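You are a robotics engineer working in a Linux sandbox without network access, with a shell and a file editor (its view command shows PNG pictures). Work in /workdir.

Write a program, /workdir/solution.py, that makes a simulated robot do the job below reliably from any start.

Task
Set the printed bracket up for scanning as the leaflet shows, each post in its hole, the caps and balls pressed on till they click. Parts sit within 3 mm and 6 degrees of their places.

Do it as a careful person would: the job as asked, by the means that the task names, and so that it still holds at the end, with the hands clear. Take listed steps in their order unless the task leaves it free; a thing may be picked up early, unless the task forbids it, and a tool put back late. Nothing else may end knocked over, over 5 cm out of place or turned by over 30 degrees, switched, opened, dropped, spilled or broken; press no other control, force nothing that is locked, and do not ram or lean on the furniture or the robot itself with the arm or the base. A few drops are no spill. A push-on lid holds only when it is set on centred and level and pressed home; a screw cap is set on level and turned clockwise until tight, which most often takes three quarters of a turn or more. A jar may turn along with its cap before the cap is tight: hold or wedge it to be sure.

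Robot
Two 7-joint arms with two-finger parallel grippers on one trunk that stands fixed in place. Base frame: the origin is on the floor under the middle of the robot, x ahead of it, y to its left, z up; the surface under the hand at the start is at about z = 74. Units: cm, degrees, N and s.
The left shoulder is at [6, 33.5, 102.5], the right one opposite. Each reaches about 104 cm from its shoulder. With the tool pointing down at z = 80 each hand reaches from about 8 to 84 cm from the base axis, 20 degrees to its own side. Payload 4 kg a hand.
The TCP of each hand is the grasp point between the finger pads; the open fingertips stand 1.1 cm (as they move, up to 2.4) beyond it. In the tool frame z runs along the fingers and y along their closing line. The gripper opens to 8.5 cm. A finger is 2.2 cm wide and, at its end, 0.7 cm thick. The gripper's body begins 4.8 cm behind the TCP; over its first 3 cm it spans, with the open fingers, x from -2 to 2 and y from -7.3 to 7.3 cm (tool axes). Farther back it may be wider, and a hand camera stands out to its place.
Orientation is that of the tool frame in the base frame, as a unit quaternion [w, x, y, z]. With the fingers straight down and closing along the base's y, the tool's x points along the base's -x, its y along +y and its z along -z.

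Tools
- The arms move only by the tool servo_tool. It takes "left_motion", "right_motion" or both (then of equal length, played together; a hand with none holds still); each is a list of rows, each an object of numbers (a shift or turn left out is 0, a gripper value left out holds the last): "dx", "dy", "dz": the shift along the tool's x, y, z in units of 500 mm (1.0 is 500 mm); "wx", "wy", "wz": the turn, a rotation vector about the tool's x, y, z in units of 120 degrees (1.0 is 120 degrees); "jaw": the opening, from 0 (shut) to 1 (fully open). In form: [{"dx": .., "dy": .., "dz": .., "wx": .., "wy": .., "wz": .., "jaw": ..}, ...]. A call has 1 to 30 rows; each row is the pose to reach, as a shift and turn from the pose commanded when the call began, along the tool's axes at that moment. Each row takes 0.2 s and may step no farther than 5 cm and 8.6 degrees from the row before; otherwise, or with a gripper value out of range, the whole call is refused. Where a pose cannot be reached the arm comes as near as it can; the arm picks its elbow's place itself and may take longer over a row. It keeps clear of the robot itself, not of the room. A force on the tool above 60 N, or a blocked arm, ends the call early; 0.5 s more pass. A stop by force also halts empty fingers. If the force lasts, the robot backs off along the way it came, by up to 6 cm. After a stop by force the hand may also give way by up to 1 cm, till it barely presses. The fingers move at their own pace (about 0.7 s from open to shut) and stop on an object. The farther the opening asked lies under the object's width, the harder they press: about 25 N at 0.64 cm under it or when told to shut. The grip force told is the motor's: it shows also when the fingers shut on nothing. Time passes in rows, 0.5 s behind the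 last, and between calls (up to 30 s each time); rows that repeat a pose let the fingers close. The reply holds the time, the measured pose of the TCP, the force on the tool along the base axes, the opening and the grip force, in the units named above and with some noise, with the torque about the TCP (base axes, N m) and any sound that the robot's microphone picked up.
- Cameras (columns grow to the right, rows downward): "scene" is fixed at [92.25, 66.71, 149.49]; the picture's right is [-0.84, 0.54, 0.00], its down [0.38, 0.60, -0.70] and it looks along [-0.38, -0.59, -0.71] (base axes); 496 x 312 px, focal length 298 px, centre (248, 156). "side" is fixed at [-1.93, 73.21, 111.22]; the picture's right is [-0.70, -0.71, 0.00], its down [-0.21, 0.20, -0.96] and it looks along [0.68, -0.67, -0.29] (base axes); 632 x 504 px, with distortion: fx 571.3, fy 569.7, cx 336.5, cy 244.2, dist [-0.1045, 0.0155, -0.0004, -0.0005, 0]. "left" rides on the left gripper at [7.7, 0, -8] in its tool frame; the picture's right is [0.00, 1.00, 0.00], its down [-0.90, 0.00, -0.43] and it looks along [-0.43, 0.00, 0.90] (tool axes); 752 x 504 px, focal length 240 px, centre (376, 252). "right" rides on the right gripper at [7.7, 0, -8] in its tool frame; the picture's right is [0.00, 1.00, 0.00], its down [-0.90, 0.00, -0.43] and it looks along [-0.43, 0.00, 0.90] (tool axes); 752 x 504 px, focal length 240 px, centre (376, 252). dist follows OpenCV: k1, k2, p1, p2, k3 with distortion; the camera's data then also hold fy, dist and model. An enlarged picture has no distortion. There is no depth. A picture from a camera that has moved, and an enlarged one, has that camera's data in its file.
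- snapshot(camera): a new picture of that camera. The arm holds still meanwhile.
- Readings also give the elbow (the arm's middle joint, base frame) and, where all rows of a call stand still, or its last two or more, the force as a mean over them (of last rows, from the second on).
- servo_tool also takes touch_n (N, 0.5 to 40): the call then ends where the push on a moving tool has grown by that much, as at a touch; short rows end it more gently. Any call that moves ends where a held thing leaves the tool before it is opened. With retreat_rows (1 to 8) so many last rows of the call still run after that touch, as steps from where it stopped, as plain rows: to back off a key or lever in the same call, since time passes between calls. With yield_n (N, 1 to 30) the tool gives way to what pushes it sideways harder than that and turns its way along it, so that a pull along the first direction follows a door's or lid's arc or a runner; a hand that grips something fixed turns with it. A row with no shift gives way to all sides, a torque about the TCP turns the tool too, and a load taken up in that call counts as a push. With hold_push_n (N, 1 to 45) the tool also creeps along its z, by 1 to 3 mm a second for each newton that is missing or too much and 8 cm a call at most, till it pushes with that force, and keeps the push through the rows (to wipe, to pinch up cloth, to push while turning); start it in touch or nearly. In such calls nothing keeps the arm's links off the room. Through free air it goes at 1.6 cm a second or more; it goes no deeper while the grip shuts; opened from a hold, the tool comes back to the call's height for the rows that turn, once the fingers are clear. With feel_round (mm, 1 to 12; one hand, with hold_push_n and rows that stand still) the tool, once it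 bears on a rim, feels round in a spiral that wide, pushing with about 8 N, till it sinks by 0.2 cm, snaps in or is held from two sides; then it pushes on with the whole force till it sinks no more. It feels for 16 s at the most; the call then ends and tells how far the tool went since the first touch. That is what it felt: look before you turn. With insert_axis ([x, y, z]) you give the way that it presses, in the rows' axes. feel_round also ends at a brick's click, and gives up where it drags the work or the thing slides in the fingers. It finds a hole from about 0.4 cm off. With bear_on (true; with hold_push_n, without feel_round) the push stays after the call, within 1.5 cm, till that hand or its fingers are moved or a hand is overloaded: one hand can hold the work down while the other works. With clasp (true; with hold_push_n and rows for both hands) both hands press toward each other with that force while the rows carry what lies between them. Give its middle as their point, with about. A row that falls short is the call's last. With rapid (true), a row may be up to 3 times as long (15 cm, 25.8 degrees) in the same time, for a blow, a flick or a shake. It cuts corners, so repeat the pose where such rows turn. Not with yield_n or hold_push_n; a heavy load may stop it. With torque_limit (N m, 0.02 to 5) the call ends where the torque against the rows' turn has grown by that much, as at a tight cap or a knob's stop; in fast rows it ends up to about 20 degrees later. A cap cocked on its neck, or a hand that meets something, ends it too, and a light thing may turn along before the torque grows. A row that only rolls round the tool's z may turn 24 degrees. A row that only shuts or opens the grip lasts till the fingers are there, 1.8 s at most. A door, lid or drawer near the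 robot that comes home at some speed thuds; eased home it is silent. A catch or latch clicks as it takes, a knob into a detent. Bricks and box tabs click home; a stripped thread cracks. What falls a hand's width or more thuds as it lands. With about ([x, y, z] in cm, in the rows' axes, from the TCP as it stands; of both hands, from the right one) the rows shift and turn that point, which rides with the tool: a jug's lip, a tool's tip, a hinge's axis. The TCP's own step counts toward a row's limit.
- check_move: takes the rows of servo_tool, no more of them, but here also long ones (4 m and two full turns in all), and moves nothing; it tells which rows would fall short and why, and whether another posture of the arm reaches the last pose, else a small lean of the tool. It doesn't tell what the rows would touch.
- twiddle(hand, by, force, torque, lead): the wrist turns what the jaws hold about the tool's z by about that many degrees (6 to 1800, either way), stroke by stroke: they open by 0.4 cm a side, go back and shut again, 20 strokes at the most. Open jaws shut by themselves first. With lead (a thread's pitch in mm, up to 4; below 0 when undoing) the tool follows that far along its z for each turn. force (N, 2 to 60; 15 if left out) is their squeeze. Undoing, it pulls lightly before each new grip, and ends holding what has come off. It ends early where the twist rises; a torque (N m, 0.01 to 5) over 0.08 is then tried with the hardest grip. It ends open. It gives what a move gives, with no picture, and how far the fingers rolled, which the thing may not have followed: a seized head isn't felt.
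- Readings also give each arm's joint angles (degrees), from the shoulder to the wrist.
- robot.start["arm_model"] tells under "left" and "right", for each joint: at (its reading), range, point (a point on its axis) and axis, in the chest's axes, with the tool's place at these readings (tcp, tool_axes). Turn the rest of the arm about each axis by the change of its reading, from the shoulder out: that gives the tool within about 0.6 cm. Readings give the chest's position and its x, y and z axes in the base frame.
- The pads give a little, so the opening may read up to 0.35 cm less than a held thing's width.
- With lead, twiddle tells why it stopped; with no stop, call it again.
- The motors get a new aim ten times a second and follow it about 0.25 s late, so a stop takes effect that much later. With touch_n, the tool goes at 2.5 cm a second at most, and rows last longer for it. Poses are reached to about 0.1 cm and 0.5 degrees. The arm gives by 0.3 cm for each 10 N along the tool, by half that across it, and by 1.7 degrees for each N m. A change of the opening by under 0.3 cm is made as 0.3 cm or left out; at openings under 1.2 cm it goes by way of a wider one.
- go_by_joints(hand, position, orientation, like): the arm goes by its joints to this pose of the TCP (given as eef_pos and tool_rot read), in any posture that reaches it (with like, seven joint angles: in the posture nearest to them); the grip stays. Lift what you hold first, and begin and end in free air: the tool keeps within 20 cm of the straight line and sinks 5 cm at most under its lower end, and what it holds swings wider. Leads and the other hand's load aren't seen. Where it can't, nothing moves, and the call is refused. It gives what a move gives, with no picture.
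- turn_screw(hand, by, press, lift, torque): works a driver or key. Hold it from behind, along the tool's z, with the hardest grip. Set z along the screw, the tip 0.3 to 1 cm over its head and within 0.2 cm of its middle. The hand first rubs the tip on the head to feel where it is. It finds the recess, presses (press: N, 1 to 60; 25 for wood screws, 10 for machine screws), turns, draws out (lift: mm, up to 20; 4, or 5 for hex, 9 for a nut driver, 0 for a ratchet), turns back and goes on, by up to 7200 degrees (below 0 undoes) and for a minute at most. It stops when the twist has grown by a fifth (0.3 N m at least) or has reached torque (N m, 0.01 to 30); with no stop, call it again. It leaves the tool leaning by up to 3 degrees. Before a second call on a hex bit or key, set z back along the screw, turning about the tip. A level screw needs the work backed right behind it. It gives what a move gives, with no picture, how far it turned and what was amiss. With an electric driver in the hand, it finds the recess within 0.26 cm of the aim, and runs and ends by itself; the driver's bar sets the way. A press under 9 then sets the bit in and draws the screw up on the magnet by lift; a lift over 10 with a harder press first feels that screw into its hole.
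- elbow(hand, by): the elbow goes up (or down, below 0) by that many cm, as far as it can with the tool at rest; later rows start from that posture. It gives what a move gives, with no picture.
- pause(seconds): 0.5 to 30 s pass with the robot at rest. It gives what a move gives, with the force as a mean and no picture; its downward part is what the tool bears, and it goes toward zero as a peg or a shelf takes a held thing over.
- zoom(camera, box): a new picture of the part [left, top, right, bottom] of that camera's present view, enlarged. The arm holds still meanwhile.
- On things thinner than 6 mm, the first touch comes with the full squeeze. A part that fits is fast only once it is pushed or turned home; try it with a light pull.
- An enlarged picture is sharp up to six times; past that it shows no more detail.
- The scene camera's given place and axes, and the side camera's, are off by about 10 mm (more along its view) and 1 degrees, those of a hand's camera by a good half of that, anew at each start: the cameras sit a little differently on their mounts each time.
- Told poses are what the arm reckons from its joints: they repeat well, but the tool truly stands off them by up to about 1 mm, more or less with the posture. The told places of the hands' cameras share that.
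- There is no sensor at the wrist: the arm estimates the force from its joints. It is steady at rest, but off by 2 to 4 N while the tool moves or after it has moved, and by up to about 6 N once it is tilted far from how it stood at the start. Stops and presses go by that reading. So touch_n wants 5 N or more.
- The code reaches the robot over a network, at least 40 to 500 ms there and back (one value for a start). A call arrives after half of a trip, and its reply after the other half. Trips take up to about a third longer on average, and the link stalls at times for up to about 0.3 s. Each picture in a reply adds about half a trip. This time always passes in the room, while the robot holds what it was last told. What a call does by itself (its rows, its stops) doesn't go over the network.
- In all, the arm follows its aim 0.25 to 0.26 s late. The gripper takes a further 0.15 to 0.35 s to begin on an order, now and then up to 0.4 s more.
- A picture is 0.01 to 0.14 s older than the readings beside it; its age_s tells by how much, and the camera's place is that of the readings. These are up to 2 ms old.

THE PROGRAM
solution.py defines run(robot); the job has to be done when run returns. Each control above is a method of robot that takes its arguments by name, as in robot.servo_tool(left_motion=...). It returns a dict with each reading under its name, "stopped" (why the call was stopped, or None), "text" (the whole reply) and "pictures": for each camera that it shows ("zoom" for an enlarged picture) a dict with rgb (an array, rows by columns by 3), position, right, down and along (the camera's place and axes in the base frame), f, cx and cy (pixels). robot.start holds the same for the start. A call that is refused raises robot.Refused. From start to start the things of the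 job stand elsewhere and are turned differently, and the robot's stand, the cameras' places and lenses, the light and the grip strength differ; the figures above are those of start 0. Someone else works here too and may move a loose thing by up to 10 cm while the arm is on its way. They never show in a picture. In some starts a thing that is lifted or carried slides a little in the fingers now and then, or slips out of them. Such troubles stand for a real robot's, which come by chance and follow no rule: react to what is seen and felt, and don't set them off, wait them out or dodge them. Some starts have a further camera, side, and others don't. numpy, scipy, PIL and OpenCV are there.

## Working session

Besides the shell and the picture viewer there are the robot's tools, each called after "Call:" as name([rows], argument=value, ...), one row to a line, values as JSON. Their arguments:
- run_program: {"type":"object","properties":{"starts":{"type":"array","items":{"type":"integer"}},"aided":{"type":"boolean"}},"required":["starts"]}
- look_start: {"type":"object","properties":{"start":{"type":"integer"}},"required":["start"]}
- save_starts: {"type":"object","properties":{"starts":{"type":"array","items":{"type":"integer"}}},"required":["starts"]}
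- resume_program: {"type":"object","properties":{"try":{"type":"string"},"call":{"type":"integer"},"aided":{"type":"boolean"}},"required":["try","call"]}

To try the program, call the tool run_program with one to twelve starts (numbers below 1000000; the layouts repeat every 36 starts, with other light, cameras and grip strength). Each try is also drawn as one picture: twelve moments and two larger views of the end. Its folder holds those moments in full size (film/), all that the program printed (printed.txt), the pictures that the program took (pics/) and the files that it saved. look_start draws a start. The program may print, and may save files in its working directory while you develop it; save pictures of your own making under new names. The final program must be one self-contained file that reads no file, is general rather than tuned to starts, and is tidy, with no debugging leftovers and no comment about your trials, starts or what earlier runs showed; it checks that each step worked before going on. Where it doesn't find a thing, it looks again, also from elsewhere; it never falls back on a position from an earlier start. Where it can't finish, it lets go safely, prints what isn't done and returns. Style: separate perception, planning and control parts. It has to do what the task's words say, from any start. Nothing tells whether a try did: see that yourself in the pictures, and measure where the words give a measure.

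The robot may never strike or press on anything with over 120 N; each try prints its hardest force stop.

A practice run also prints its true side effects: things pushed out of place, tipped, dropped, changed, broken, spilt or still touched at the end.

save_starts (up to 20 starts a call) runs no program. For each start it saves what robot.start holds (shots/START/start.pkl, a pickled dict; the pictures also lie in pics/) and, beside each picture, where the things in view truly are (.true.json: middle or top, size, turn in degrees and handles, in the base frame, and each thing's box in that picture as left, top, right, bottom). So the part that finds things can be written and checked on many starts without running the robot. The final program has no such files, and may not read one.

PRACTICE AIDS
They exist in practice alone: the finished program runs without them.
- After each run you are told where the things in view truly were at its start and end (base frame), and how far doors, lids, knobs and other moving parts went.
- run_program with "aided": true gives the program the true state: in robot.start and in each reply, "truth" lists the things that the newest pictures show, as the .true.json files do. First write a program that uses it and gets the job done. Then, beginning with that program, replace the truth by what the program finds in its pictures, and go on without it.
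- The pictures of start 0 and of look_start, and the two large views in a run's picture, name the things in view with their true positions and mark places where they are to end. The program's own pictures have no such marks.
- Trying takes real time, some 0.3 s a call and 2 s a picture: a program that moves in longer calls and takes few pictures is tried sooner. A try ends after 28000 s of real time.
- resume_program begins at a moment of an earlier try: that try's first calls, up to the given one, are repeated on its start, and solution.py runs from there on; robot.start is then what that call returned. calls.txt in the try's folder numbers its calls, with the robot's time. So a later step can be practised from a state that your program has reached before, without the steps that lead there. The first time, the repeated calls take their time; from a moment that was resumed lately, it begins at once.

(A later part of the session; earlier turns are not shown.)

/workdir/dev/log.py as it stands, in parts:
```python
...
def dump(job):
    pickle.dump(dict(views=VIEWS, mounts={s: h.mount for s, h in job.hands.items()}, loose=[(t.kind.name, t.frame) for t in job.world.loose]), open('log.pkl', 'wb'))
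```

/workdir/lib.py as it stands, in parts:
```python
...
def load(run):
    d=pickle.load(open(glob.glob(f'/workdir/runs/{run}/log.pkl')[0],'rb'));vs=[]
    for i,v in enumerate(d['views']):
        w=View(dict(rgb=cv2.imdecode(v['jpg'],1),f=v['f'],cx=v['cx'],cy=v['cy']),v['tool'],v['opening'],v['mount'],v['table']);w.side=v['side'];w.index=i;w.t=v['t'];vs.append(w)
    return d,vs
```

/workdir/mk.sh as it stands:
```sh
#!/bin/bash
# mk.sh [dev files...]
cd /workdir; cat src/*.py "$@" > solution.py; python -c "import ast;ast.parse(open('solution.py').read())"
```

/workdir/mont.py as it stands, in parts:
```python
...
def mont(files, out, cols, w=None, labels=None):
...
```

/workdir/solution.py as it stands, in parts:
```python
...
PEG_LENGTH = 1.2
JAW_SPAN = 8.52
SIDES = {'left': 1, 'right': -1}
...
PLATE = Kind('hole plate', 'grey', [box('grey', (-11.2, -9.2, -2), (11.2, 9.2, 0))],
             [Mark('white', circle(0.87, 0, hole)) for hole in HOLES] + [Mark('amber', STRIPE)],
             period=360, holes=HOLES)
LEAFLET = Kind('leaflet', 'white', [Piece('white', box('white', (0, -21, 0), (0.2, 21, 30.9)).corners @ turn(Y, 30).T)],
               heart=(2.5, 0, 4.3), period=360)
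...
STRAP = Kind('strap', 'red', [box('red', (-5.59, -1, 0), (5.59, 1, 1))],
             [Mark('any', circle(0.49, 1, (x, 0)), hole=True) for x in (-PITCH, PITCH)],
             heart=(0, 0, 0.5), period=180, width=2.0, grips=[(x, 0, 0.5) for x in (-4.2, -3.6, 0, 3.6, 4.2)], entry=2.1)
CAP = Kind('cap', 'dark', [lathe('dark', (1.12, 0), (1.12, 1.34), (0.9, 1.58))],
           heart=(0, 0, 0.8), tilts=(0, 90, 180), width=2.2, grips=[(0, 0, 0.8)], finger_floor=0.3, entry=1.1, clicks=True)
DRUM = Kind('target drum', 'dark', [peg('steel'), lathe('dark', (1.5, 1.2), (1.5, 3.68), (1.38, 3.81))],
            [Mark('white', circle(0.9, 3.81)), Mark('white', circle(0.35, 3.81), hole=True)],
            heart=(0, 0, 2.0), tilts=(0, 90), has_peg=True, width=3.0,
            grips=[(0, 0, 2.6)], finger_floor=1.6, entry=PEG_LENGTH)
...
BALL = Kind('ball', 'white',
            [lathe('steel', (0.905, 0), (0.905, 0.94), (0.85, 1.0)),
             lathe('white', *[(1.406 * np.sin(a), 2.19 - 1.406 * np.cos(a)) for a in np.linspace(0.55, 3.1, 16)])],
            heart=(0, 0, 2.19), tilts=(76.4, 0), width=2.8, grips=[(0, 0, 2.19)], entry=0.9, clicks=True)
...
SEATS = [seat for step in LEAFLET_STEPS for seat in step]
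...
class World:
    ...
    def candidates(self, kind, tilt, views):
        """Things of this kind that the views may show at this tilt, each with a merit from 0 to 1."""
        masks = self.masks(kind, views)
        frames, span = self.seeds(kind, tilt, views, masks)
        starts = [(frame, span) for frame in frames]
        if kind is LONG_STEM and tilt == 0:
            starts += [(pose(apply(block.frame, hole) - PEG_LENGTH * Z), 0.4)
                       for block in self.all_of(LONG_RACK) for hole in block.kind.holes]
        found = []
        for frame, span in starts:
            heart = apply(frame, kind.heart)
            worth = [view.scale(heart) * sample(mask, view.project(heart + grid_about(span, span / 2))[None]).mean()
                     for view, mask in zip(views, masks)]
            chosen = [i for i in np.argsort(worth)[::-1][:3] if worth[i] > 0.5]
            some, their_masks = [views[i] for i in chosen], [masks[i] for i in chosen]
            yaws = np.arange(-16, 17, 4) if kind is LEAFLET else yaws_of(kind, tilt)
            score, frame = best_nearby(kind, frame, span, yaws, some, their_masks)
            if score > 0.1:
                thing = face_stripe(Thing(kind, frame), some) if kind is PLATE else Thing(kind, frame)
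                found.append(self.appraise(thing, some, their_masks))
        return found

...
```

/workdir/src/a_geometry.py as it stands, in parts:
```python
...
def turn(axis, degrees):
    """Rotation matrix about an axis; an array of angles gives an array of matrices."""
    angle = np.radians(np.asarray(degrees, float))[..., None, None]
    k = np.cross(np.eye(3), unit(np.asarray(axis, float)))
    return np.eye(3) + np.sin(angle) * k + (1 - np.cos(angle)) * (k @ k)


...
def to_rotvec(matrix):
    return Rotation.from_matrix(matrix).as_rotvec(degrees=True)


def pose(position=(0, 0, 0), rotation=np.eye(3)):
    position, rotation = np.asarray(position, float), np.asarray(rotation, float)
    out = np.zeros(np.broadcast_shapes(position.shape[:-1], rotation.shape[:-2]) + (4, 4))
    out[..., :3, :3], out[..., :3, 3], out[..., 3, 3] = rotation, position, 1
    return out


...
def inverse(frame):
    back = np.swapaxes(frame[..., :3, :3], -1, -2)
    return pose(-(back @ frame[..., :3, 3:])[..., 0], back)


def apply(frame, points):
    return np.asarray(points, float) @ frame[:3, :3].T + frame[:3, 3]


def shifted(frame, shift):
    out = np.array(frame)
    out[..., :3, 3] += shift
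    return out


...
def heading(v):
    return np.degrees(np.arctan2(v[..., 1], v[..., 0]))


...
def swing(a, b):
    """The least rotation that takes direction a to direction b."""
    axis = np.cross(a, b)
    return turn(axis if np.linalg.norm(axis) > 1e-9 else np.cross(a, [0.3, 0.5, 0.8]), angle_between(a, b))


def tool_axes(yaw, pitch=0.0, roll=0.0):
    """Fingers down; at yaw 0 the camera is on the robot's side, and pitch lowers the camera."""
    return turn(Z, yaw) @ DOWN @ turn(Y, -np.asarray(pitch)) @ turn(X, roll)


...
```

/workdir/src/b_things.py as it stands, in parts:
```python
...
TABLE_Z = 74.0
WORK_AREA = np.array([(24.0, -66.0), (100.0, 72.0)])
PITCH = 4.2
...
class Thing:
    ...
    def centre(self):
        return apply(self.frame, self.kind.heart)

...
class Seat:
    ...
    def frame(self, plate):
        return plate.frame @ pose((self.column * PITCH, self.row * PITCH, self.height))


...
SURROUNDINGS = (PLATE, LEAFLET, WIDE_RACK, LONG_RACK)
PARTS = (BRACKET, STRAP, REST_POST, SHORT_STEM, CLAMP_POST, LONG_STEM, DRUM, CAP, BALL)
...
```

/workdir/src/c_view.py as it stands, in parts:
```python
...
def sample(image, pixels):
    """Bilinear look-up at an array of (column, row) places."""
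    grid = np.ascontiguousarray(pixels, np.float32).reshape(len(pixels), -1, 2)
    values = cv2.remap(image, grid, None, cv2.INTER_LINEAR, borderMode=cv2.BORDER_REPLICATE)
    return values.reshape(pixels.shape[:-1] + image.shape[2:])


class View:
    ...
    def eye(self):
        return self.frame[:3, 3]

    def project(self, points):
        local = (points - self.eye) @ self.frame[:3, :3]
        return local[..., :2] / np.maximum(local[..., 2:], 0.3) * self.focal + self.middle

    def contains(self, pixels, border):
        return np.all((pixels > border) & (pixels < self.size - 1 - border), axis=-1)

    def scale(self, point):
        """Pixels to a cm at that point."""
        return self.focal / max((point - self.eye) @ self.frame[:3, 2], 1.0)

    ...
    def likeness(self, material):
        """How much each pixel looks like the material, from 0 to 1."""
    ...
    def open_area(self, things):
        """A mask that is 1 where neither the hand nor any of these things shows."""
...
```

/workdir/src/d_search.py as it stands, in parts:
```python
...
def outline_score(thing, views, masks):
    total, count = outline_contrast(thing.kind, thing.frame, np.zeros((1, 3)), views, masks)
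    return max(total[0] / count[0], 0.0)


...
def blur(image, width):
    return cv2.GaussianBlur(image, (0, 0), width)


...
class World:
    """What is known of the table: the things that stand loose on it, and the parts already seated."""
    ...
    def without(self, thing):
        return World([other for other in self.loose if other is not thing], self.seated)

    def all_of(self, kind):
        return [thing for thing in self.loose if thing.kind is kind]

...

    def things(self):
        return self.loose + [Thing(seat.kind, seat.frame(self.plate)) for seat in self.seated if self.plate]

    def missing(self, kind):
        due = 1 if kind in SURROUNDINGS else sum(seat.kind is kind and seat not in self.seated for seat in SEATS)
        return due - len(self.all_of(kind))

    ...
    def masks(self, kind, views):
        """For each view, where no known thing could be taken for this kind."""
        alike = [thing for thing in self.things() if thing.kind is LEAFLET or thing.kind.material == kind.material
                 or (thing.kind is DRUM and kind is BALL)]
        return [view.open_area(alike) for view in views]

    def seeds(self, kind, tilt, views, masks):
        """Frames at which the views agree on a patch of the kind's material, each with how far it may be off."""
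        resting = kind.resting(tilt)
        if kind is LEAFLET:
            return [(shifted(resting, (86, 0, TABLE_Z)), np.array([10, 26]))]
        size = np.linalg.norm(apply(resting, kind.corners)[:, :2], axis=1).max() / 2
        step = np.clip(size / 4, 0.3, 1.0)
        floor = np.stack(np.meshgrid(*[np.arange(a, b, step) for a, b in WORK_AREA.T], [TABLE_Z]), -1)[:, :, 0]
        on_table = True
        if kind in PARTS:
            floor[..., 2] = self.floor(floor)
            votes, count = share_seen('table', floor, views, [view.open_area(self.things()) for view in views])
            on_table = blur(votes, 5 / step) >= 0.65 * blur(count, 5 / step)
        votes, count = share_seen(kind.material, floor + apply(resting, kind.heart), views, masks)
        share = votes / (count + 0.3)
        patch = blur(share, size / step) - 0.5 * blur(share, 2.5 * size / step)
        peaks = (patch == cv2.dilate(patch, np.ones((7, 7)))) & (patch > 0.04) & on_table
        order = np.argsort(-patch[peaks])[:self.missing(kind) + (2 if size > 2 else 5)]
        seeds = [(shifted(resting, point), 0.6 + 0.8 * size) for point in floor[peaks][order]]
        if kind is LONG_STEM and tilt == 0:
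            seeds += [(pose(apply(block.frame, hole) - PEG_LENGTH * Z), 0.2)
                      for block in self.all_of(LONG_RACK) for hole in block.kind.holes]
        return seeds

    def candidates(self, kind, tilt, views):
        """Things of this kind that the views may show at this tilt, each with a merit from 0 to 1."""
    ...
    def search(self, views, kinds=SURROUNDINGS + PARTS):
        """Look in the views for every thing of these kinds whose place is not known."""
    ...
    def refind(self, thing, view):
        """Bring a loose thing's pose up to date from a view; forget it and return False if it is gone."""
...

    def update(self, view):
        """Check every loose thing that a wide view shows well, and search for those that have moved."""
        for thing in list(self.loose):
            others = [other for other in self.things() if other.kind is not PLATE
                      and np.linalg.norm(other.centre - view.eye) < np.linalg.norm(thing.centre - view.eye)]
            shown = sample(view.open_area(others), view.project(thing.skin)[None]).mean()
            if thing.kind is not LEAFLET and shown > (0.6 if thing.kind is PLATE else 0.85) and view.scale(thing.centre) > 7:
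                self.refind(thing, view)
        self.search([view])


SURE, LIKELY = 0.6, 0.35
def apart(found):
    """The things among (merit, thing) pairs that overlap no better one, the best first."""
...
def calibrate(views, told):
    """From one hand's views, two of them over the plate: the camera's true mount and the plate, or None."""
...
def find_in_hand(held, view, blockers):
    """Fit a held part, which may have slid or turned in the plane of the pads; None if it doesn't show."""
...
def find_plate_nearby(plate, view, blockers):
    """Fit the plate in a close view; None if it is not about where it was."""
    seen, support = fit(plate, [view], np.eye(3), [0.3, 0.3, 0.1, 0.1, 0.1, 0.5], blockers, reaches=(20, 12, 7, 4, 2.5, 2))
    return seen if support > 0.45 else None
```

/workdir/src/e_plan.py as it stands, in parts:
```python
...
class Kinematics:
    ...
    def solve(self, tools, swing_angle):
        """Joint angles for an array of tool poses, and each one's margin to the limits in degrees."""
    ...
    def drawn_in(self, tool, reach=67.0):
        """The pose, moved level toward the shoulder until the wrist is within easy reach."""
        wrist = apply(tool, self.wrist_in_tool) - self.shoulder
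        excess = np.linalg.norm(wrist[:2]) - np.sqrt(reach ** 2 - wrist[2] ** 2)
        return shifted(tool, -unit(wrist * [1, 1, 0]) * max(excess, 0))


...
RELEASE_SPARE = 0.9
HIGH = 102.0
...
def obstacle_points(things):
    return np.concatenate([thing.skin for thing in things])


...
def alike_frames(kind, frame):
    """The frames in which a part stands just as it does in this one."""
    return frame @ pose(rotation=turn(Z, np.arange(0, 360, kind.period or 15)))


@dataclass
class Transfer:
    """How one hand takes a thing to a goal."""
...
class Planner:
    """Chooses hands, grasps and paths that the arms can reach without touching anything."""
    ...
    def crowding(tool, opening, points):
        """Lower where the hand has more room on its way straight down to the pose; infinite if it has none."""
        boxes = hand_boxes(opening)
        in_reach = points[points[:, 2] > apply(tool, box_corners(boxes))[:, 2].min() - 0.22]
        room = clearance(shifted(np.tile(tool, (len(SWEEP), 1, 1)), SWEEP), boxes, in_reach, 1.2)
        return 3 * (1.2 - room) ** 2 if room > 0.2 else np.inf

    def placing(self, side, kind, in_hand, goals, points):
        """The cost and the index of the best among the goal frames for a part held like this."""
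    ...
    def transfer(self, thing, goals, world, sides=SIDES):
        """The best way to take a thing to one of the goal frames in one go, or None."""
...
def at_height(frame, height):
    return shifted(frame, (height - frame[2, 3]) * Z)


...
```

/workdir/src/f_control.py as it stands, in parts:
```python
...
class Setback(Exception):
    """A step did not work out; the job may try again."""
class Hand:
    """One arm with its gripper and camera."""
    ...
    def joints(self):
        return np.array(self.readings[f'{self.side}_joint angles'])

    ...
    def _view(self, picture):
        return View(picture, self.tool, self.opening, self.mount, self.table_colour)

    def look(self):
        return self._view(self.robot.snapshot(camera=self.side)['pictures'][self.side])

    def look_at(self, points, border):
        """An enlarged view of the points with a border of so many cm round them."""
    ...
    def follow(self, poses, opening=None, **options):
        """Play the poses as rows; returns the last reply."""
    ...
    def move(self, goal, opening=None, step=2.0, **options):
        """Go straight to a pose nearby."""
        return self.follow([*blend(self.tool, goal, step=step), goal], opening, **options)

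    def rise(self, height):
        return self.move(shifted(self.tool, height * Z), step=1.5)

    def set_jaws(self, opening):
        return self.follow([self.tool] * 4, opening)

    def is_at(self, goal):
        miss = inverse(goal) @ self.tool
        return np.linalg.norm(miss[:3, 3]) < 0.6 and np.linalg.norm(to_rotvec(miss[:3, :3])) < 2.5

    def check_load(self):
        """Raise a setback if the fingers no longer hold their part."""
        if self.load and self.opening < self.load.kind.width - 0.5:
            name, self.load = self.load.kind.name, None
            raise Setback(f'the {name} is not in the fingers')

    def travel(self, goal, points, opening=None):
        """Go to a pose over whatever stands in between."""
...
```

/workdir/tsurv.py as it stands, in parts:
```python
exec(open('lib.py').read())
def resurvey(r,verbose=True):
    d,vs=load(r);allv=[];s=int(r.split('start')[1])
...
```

```bash
cd /workdir; cat > src/g_job.py <<'EOF'


# =============================================================================
# The job
# =============================================================================

HOVER = 7.0
TOUCH = 8.0
ATTEMPTS = 6


class Job:
    """Finds the parts and seats them one by one."""

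    def __init__(self, robot):
        self.planner = Planner(robot.start)
        readings = dict(robot.start)
        self.hands = {side: Hand(robot, side, readings, self.planner) for side in SIDES}
        self.world = World()
        self.troubles = (Setback, robot.Refused)

    # ---- getting about

    def go(self, hand, goal, opening=None):
        """Take a hand to a pose, with the other one out of its way."""
        for other in self.hands.values():
            if other is not hand:
                self.park(other)
        hand.travel(goal, obstacle_points(self.world.things()), opening)

    def park(self, hand):
        place = np.array([38.0, 52.0 * SIDES[hand.side], HIGH])
        if np.linalg.norm(hand.tool[:3, 3] - place) > 3:
            tools = pose(place, tool_axes(np.arange(0, 360, 15)))
            wrist = self.planner.arms[hand.side].solve(tools, 0)[0][:, 6]
            goal = tools[np.argmin(np.abs(wrist - np.clip(hand.joints[6], -110, 110)))]
            hand.travel(goal, obstacle_points(self.world.things()))

    # ---- finding things

    def look_from(self, hand, x, y, yaw, height=98.0):
        tool = self.planner.arms[hand.side].drawn_in(pose((min(x, 70), y, height), tool_axes(yaw)))
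        self.go(hand, tool, JAW_SPAN)
        return hand.look()

    def find_roughly(self, kind, views):
        """Find a large thing in views whose cameras are not calibrated yet."""
        found = [item for view in views for item in self.world.candidates(kind, 0, [view]) if item[0] > LIKELY]
        self.world.loose += apart(found)[:1]

    def survey(self):
        """Calibrate both cameras on the plate and find everything on the table."""
        views = [hand.first_view for hand in self.hands.values()]
        for kind in (LEAFLET, PLATE):
            self.find_roughly(kind, views)
        if not self.world.plate:
            raise Setback('the plate is not in sight')
        views = []
        for hand in self.hands.values():
            views += self.survey_side(hand)
        self.world.loose = [self.world.plate]
        self.world.search(views)

    def survey_side(self, hand):
        out = SIDES[hand.side]
        x, y, _ = self.world.plate.centre
        stations = [(x - 3, y + 3 * out, 0), (x + 3, y + 2 * out, 90 * out), (x + 1, y + 12 * out, 180),
                    (70, 38 * out, 180), (58, 33 * out, 90 * out)]
        views = [self.look_from(hand, *station) for station in stations] + [hand.first_view]
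        result = calibrate(views, hand.mount)
        if not result:
            raise Setback(f'the {hand.side} camera could not be calibrated')
        hand.mount, plate = result
        self.world.plate.frame = plate.frame
        return views

    def seek(self, kind):
        """Look over the table, from more and more places, until a thing of this kind is found."""
        views = []
        for x, y, yaw in LOOKOUTS:
            if self.world.all_of(kind):
                return
            views.append(self.look_from(self.hands['left' if y > 0 else 'right'], x, y, yaw))
            self.world.search(views[-1:])
        self.world.search(views)
        if not self.world.all_of(kind):
            raise Setback(f'no {kind.name} is in sight')

    # ---- taking a part

    def choose(self, seat):
        """The part to take for a seat, and the way to take it."""
        goals = alike_frames(seat.kind, seat.frame(self.world.plate))
        options = [(self.planner.transfer(thing, goals, self.world), thing) for thing in self.world.all_of(seat.kind)]
        options = [(way, thing) for way, thing in options if way]
        if not options:
            raise Setback(f'no way to take a {seat.kind.name}')
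        return min(options, key=lambda option: option[0].cost)

    def approach(self, seat):
        """Hover over a part for the seat until a look from there bears the plan out."""
        for _ in range(6):
            self.seek(PLATE)
            self.seek(seat.kind)
            way, thing = self.choose(seat)
            hand, planned = self.hands[way.side], thing.frame
            self.go(hand, shifted(way.grasp, HOVER * Z), way.opening)
            self.world.update(hand.look(), thing)
            if thing in self.world.loose and self.world.refind(thing, hand.look_at(thing.skin, 1.5)):
                shift, angle = difference(thing.kind, planned, thing.frame)
                grasp = follow_thing(way.grasp, thing, planned)
                points = obstacle_points(self.world.without(thing).things())
                if shift < 1 and angle < 10 and self.planner.crowding(grasp, way.opening, points) < np.inf:
                    return hand, thing, grasp
        raise Setback(f'the {seat.kind.name} does not stay where it was seen')

    def pick(self, hand, thing, grasp):
        planned = thing.frame
        hand.move(at_height(grasp, hand.tool[2, 3] - 2))
        if hand.move(grasp, touch_n=TOUCH)['stopped']:
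            raise Setback(f'the hand met something over the {thing.kind.name}')
        if not self.world.refind(thing, hand.look_at(thing.skin, 1.5)) or difference(thing.kind, planned, thing.frame)[0] > 0.4:
            raise Setback(f'the {thing.kind.name} is not between the fingers')
        self.world.loose.remove(thing)
        hand.grip(thing)
        hand.rise(3.0)
        hand.check_load()

    # ---- seating a part

    def tool_over(self, hand, seat):
        """The best pose of the tool for holding its part in the seat."""
        goals = alike_frames(seat.kind, seat.frame(self.world.plate))
        cost, best = self.planner.placing(hand.side, seat.kind, hand.load.frame, goals, obstacle_points(self.world.things()))
        if best is None:
            raise Setback(f'the {seat.kind.name} cannot be seated as it is held')
        return goals[best] @ inverse(hand.load.frame)

    def sight_seat(self, hand, seat):
        """From one close view of the held part and its seat: the pose of the tool that would seat it."""
        plate, held = self.world.plate, hand.held
        view = hand.look_at(np.concatenate([held.skin, apply(seat.frame(plate), seat.kind.corners)]), 2.5)
        standing = self.world.without(plate).things() + self.world.seated_things()
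        held = find_in_hand(held, view, standing)
        if not held:
            raise Setback(f'the {seat.kind.name} does not show in the fingers')
        hand.load.frame = inverse(hand.tool) @ held.frame
        plate = find_plate_nearby(plate, view, [held, *standing])
        if not plate:
            raise Setback('the plate is not where it was')
        return nearest_alike(seat.kind, seat.frame(plate), held.frame) @ inverse(hand.load.frame)

    def insert(self, hand, seat):
        kind = seat.kind
        self.go(hand, shifted(self.tool_over(hand, seat), (kind.entry + 2.0) * Z))
        self.world.update(hand.look(held=True), self.world.plate)
        for gap in (2.0, 0.4):
            goal = self.sight_seat(hand, seat)
            hand.move(shifted(goal, (kind.entry + 0.4) * Z), step=1.0)
        hand.move(shifted(goal, -0.3 * Z), step=0.3, touch_n=10)
        if hand.tool[2, 3] > goal[2, 3] + (0.7 if kind.clicks else 0.2):
            hand.follow([hand.tool] * 3, hold_push_n=12, feel_round=3, insert_axis=(hand.tool[:3, :3].T @ -Z).tolist())
        if kind.clicks:
            hand.move(shifted(goal, -1.2 * Z), step=0.15, touch_n=30)
        goal = self.sight_seat(hand, seat)
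        hand.release()
        hand.rise(HOVER)
        self.world.seated.append(seat)
        hand.look_at(apply(seat.frame(self.world.plate), seat.kind.corners), 2.5)

    def place(self, seat):
        hand, thing, grasp = self.approach(seat)
        self.pick(hand, thing, grasp)
        self.insert(hand, seat)

    def work(self):
        self.survey()
        for seat in SEATS:
            self.place(seat)
        for hand in self.hands.values():
            self.park(hand)


LOOKOUTS = [(55, 25, 0), (55, -25, 0), (62, -25, 180), (62, 25, 180)]
EOF
python - <<'EOF'
import re
p='/workdir/src/f_control.py';s=open(p).read()
s=s.replace('''    def look(self):
        return self._view(self.robot.snapshot(camera=self.side)['pictures'][self.side])
''','''    def look(self, held=False):
        view = self._view(self.robot.snapshot(camera=self.side)['pictures'][self.side])
        if held:
            view.hand.append(self.held)
        return view
''')
s=s.replace('''    def is_at(self, goal):''','''    def grip(self, thing):
        """Shut the fingers on a thing that stands between them."""
        self.set_jaws(0)
        self.load = Thing(thing.kind, centred(thing.kind, inverse(self.tool) @ thing.frame))
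        self.check_load()

    def release(self):
        self.set_jaws(self.load.kind.width + RELEASE_SPARE)
        self.load = None

    def is_at(self, goal):''')
open(p,'w').write(s)

p='/workdir/src/e_plan.py';s=open(p).read()
s=s.replace('''@dataclass
class Transfer:''','''def nearest_alike(kind, goal, frame):
    """The frame that is alike to the goal and turned least from the given one."""
    spin = heading((goal[:3, :3].T @ swing(frame[:3, 2], goal[:3, 2]) @ frame[:3, 0]))
    return goal @ pose(rotation=turn(Z, kind.period * np.round(spin / kind.period) if kind.period else spin))


def difference(kind, a, b):
    """The distance and the angle between two frames of a part, leaving out turns that do not show."""
    b = nearest_alike(kind, b, a)
    return np.linalg.norm(apply(a, kind.heart) - apply(b, kind.heart)), np.linalg.norm(to_rotvec(a[:3, :3].T @ b[:3, :3]))


def follow_thing(tool, thing, before):
    """The tool pose that stands to the thing as this one stood to its earlier frame."""
    return nearest_alike(thing.kind, thing.frame, before) @ inverse(before) @ tool


def centred(kind, in_hand):
    """A part's frame in the tool's once the pads have pushed it to the middle and squared it."""
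    grip = min((apply(in_hand, point) for point in kind.grips), key=np.linalg.norm)
    if kind is not BALL:
        long_axis = in_hand[:3, 0 if kind is STRAP else 2]
        in_hand = pose(grip, swing(long_axis, long_axis * [1, 0, 1])) @ shifted(in_hand, -grip)
    return shifted(in_hand, -grip[1] * Y)


@dataclass
class Transfer:''')
open(p,'w').write(s)

p='/workdir/src/d_search.py';s=open(p).read()
s=s.replace('''    def things(self):
        return self.loose + [Thing(seat.kind, seat.frame(self.plate)) for seat in self.seated if self.plate]
''','''    def seated_things(self):
        return [Thing(seat.kind, seat.frame(self.plate)) for seat in self.seated if self.plate]

    def things(self):
        return self.loose + self.seated_things()
''')
s=s.replace('''    def update(self, view):
        """Check every loose thing that a wide view shows well, and search for those that have moved."""
        for thing in list(self.loose):
            others = [other for other in self.things() if other.kind is not PLATE
                      and np.linalg.norm(other.centre - view.eye) < np.linalg.norm(thing.centre - view.eye)]
            shown = sample(view.open_area(others), view.project(thing.skin)[None]).mean()
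            if thing.kind is not LEAFLET and shown > (0.6 if thing.kind is PLATE else 0.85) and view.scale(thing.centre) > 7:
                self.refind(thing, view)
        self.search([view])
''','''    def update(self, view, target):
        """Check the target and every loose thing that a wide view shows well; search for those that have moved."""
        for thing in list(self.loose):
            others = [other for other in self.things() if not other.kind.holes
                      and np.linalg.norm(other.centre - view.eye) < np.linalg.norm(thing.centre - view.eye)]
            shown = sample(view.open_area(others), view.project(thing.skin)[None]).mean()
            if thing is target:
                self.refind(thing, view)
            elif thing.kind is not LEAFLET and shown > 0.85 and view.scale(thing.centre) > 7:
                if outline_score(thing, [view], self.without(thing).masks(thing.kind, [view])) < 0.15:
                    self.refind(thing, view)
        self.search([view])
''')
s=s.replace("on_table = blur(votes, 5 / step) >= 0.65 * blur(count, 5 / step)","on_table = blur(votes, 5 / step) >= 0.4 * blur(count, 5 / step)")
s=s.replace("- PEG_LENGTH * Z), 0.2)","- PEG_LENGTH * Z), 0.4)")
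open(p,'w').write(s)
EOF
python tsurv.py 008_start8
```

```text
   leaflet 0 [(0.74, 90, -6)]
   wide rack 0 [(0.88, 59, 18), (0.35, 66, -32)]
   long rack 0 [(0.83, 63, -34), (0.38, 22, -10)]
   bracket 0 [(0.92, 75, 16)]
   strap 0 [(0.87, 82, -34)]
   rest post 0 [(0.75, 42, 18), (0.67, 40, 7), (0.27, 68, 21)]
   rest post 90 [(0.74, 68, 21), (0.28, 42, 18), (0.28, 40, 7)]
   short stem 0 [(0.56, 51, -6)]
   short stem 97 []
   clamp post 0 [(0.81, 82, 33), (0.76, 87, 28)]
   long stem 0 [(0.46, 64, -27), (0.44, 64, -37), (0.38, 63, -36)]
   long stem 93 [(0.26, 25, -2)]
   target drum 0 []
   target drum 90 []
   cap 0 [(0.75, 79, 27), (0.75, 70, 33), (0.36, 52, -22)]
   ball 76.4 [(0.69, 73, -25), (0.57, 51, -49), (0.49, 73, -47), (0.27, 96, 66)]
   ball 0 [(0.42, 73, -25), (0.33, 73, -47), (0.32, 51, -49)]
008_start8 12 max err 0.71 ['MISS target drum [52.1, -22.5, 75.9] -1.0'] ['target drum']
```

```bash
cd /workdir; cat > t1.py <<'EOF'
exec(open('tsurv.py').read().split("if __name__")[0])
w,vs=resurvey('008_start8',False)
pickle.dump([(t.kind.name,t.frame) for t in w.loose],open('/tmp/w8.pkl','wb'))
w.loose=[t for t in w.loose if t.kind not in (CAP,BALL)]
m=w.masks(DRUM,vs)
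print([(apply(f,DRUM.heart).round(1),s) for f,s in w.seeds(DRUM,0,vs,m)])
t=Thing(DRUM,pose((52.1,-22.5,74)))
ims=[]
for v,mm in zip(vs,m):
    p=v.project(t.centre)
    if v.contains(p,25):
        x,y=p.astype(int);print(v.index,outline_score(t,[v],[mm]),mm[y,x])
        ims+= [Image.fromarray(v.rgb[y-25:y+25,x-25:x+25].astype('u1')).resize((150,150)),Image.fromarray((255*v.likeness('dark')[y-25:y+25,x-25:x+25]).astype('u1')).resize((150,150))]
mont(ims,'v/a.png',8)
EOF
python t1.py
```

```text
008_start8 14 max err 0.71 ['MISS target drum [52.1, -22.5, 75.9] -1.0'] ['target drum']
[(array([ 24. , -16.5,  76. ]), np.float64(1.2000000000000002)), (array([ 24. , -12.6,  76. ]), np.float64(1.2000000000000002)), (array([24., 33., 76.]), np.float64(1.2000000000000002)), (array([24. , 40.2, 76. ]), np.float64(1.2000000000000002)), (array([24., 36., 76.]), np.float64(1.2000000000000002)), (array([ 24. , -32.4,  76. ]), np.float64(1.2000000000000002))]
2 0.27580363595237334 1.0
4 0.2764458587300032 1.0
0 0.22093610265430544 1.0
7 0.5619234651445396 1.0
8 0.4607328473684493 1.0
9 0.516502229585534 1.0
10 0.43264207114344055 0.0
11 0.7671219516749016 1.0
1 0.5920066831426488 1.0
```

View /workdir/v/a.png

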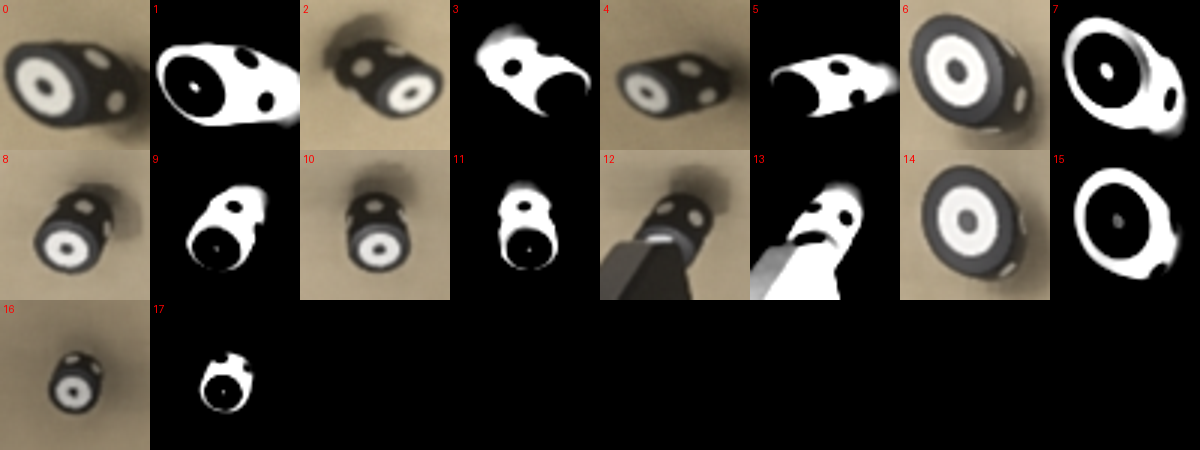

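```bash
cd /workdir; python - <<'EOF'
p='/workdir/src/d_search.py';s=open(p).read()
s=s.replace(">= 0.4 * blur(count, 5 / step)",">= 0.6 * blur(count, 5 / step)")
s=s.replace("blur(share, size / step) - 0.5 * blur(share, 2.5 * size / step)","blur(share, size / step) - 0.8 * blur(share, 2.5 * size / step)")
s=s.replace("(patch > 0.04) & on_table","(patch > 0.03) & on_table")
open(p,'w').write(s)
p='/workdir/src/b_things.py';s=open(p).read()
s=s.replace("WORK_AREA = np.array([(24.0, -66.0), (100.0, 72.0)])","WORK_AREA = np.array([(16.0, -72.0), (102.0, 76.0)])")
open(p,'w').write(s)
EOF
python tsurv.py 008_start8
cat > dev/log.py <<'EOF'


# ---- development only
import pickle, time, traceback, sys
np.set_printoptions(precision=2, suppress=True, linewidth=200)
VIEWS, EVENTS = [], []
T0 = time.time()
LOG = open('log.txt', 'w')
def log(*a):
    print(*a, file=LOG, flush=True)
def wrap_method(cls, name, after):
    old = getattr(cls, name)
    def new(*a, **k):
        r = old(*a, **k); after(r, *a, **k); return r
    setattr(cls, name, new)
def wrap_function(name, after):
    old = globals()[name]
    def new(*a, **k):
        r = old(*a, **k); after(r, *a, **k); return r
    globals()[name] = new
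def _v(r, hand, picture):
    r.index = len(VIEWS)
    VIEWS.append(dict(side=hand.side, jpg=cv2.imencode('.jpg', np.asarray(picture['rgb'], 'u1'), [cv2.IMWRITE_JPEG_QUALITY, 99, cv2.IMWRITE_JPEG_SAMPLING_FACTOR, cv2.IMWRITE_JPEG_SAMPLING_FACTOR_444])[1], f=picture['f'], cx=picture['cx'], cy=picture['cy'], tool=r.tool, opening=hand.opening, mount=hand.mount, table=hand.table_colour, t=hand.readings['t'],
                      world=_w(JOB[0].world) if JOB else None, load=_t(getattr(hand, 'load', None))))
    log(f"  view {r.index} {hand.side[0]} f{picture['f']:.0f}")
JOB = []
def _t(t): return t and (t.kind.name, t.frame.copy())
def _w(w): return [_t(t) for t in w.loose], [SEATS.index(s) for s in w.seated]
wrap_method(Hand, '_view', _v)
def _f(r, hand, poses, opening=None, **o):
    g = np.asarray(poses[-1]); e = hand.tool[:3, 3] - g[:3, 3]
    sound = [l for l in r['text'].split('\n') if not any(l.startswith(p) for p in ('t:', 'left', 'right', 'chest'))]
    o = {k: v for k, v in o.items() if k != 'insert_axis'}
    log(f"    t{r['t']:.0f} {hand.side[0]} n{len(poses)} {o or ''} at{hand.tool[:3, 3]} e{e} r{np.linalg.norm(to_rotvec(g[:3, :3].T @ hand.tool[:3, :3])):.1f} w{hand.opening} g{r[hand.side + '_grip_force']} F{r[hand.side + '_ft_force']}", *sound)
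wrap_method(Hand, 'follow', _f)
wrap_method(Hand, '_travel_by_joints', lambda r, hand, goal, opening: log('    BY JOINTS', hand.side, goal[:3, 3], hand.joints))
def _d(a, b, axes=np.eye(3)):
    return f"{axes.T @ (b.centre - a.centre)} rot{axes.T @ to_rotvec(b.frame[:3, :3] @ a.frame[:3, :3].T)}"
LAST = [0]
wrap_function('fit', lambda r, *a, **k: LAST.__setitem__(0, r[1]))
def _h(r, held, view, blockers):
    EVENTS.append(('hand', view.index, _t(held), _t(r)))
    log('  in hand', held.kind.name, r and _d(held, r, view.tool[:3, :3]), f'sup{LAST[0]:.2f}')
wrap_function('find_in_hand', _h)
def _p(r, plate, view, blockers):
    EVENTS.append(('plate', view.index, _t(plate), _t(r)))
    log('  plate', r and _d(plate, r), f'sup{LAST[0]:.2f}')
wrap_function('find_plate_nearby', _p)
_refind = World.refind
def refind(self, thing, view):
    old = Thing(thing.kind, thing.frame); r = _refind(self, thing, view)
    EVENTS.append(('refind', view.index, _t(old), _t(thing) if r else None))
    log('  refind', thing.kind.name, old.centre, _d(old, thing) if r else 'GONE', f'merit{MERIT[0]:.2f}')
    return r
World.refind = refind
MERIT = [0]
wrap_method(World, 'appraise', lambda r, *a: MERIT.__setitem__(0, r[0]))
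_search = World.search
def search(self, views, *a, **k):
    old = list(self.loose); _search(self, views, *a, **k)
    new = [f'{t.kind.name}{t.centre.round(1)}/{t.tilt:.0f}' for t in self.loose if t not in old]
    if new: log('  found', *new, 'missing', [k.name for k in SURROUNDINGS + PARTS if self.missing(k)])
World.search = search
_place = Job.place
def place(self, seat):
    log(f'SEAT {SEATS.index(seat)} {seat.kind.name} real {time.time() - T0:.0f}'); _place(self, seat)
Job.place = place
def dump(job):
    pickle.dump(dict(views=VIEWS, events=EVENTS, mounts={s: h.mount for s, h in job.hands.items()}, world=_w(job.world)), open('log.pkl', 'wb'))
EOF
cat > dev/full.py <<'EOF'
def run(robot):
    job = Job(robot); JOB.append(job)
    try:
        job.work()
    except Exception:
        print(traceback.format_exc())
    print('seated', len(job.world.seated), 'real', round(time.time() - T0))
    dump(job)
EOF
./mk.sh dev/log.py dev/full.py
```

```text
   leaflet 0 [(0.74, 90, -6)]
   wide rack 0 [(0.88, 59, 18)]
   long rack 0 []
   bracket 0 [(0.92, 75, 16)]
   strap 0 [(0.87, 82, -34)]
   rest post 0 [(0.76, 42, 18), (0.67, 40, 7), (0.26, 68, 21)]
   rest post 90 [(0.72, 68, 21), (0.31, 40, 7), (0.28, 42, 18)]
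   short stem 0 [(0.56, 51, -6)]
   short stem 97 []
   clamp post 0 [(0.81, 82, 33), (0.77, 87, 28)]
   long stem 0 [(0.27, 63, -36), (0.26, 93, -70)]
   long stem 93 [(0.27, 62, -34), (0.26, 61, -39)]
   target drum 0 [(0.73, 52, -22)]
   cap 0 [(0.75, 79, 27), (0.75, 70, 33), (0.35, 62, -26), (0.29, 65, -26)]
   ball 76.4 [(0.69, 73, -25), (0.58, 51, -50), (0.49, 73, -47)]
   ball 0 [(0.43, 73, -25), (0.34, 73, -47), (0.31, 51, -49)]
008_start8 13 max err 0.72 ['MISS long stem [63.4, -27.1, 79.2] -1.0', 'MISS long stem [63.1, -36.3, 79.2] -1.0'] ['long rack', 'long stem']
```

Call:
run_program(starts=[0])

```text
start 0: the program ran to its end; ended at 320 s after 138 calls; force stops 0; side effects: none; picture: runs/009_start0/film.png
truly, at the start (base frame, cm): hole plate middle [62.9, -1.2, 75.0], turned -94.0 degrees; rest post middle [68.7, 47.0, 76.1], turned -120.0 degrees; rest post middle [87.3, 21.6, 76.1], turned -54.0 degrees; rest post middle [43.1, 19.5, 76.1], turned 137.0 degrees; clamp post middle [39.9, 6.3, 76.9], turned 137.0 degrees; clamp post middle [69.2, 32.3, 76.9], turned 14.0 degrees; printed bracket middle [86.6, 34.3, 75.7], turned -109.0 degrees; clamp strap middle [69.8, -22.2, 74.5], turned 125.0 degrees; long stem middle [56.3, -24.4, 79.2], turned -84.0 degrees; long stem middle [57.2, -33.5, 79.2], turned -84.0 degrees; short stem middle [65.9, -31.2, 76.5], turned -167.0 degrees; target drum middle [47.4, -45.3, 75.9], turned -125.0 degrees; clamp cap middle [64.8, 17.3, 74.8], turned -154.0 degrees; clamp cap middle [59.1, 45.1, 74.8], turned -146.0 degrees; reference ball middle [48.2, -26.0, 75.3], turned -151.0 degrees; reference ball middle [52.5, -18.4, 75.3], turned -79.0 degrees
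truly, at the end (base frame, cm): hole plate middle [62.9, -1.2, 75.0], turned -94.0 degrees; rest post middle [61.1, 3.1, 76.9], turned -94.0 degrees; rest post middle [69.2, -1.6, 76.9], turned 32.0 degrees; rest post middle [60.5, -5.3, 76.9], turned 28.0 degrees; clamp post middle [64.7, -5.5, 77.7], turned -107.0 degrees; clamp post middle [65.2, 2.8, 77.7], turned 101.0 degrees; printed bracket middle [91.8, 38.1, 75.7], turned -121.0 degrees; clamp strap middle [69.8, -22.2, 74.5], turned 125.0 degrees; long stem middle [56.3, -24.4, 79.2], turned -84.0 degrees; long stem middle [57.2, -33.5, 79.2], turned -84.0 degrees; short stem middle [65.9, -31.2, 76.5], turned -167.0 degrees; target drum middle [47.4, -45.3, 75.9], turned -125.0 degrees; clamp cap middle [64.8, 17.3, 74.8], turned -154.0 degrees; clamp cap middle [59.1, 45.1, 74.8], turned -146.0 degrees; reference ball middle [48.2, -26.0, 75.3], turned -151.0 degrees; reference ball middle [52.5, -18.4, 75.3], turned -79.0 degrees
Traceback (most recent call last):
  File "solution.py", line 1520, in run
    job.work()
    ~~~~~~~~^^
  File "solution.py", line 1442, in work
    self.place(seat)
    ~~~~~~~~~~^^^^^^
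  File "solution.py", line 1513, in place
    log(f'SEAT {SEATS.index(seat)} {seat.kind.name} real {time.time() - T0:.0f}'); _place(self, seat)
                                                                                   ~~~~~~^^^^^^^^^^^^
  File "solution.py", line 1436, in place
    self.pick(hand, thing, grasp)
    ~~~~~~~~~^^^^^^^^^^^^^^^^^^^^
  File "solution.py", line 1386, in pick
    raise Setback(f'the {thing.kind.name} is not between the fingers')
<run_path>.Setback: the bracket is not between the fingers

seated 5 real 566
```

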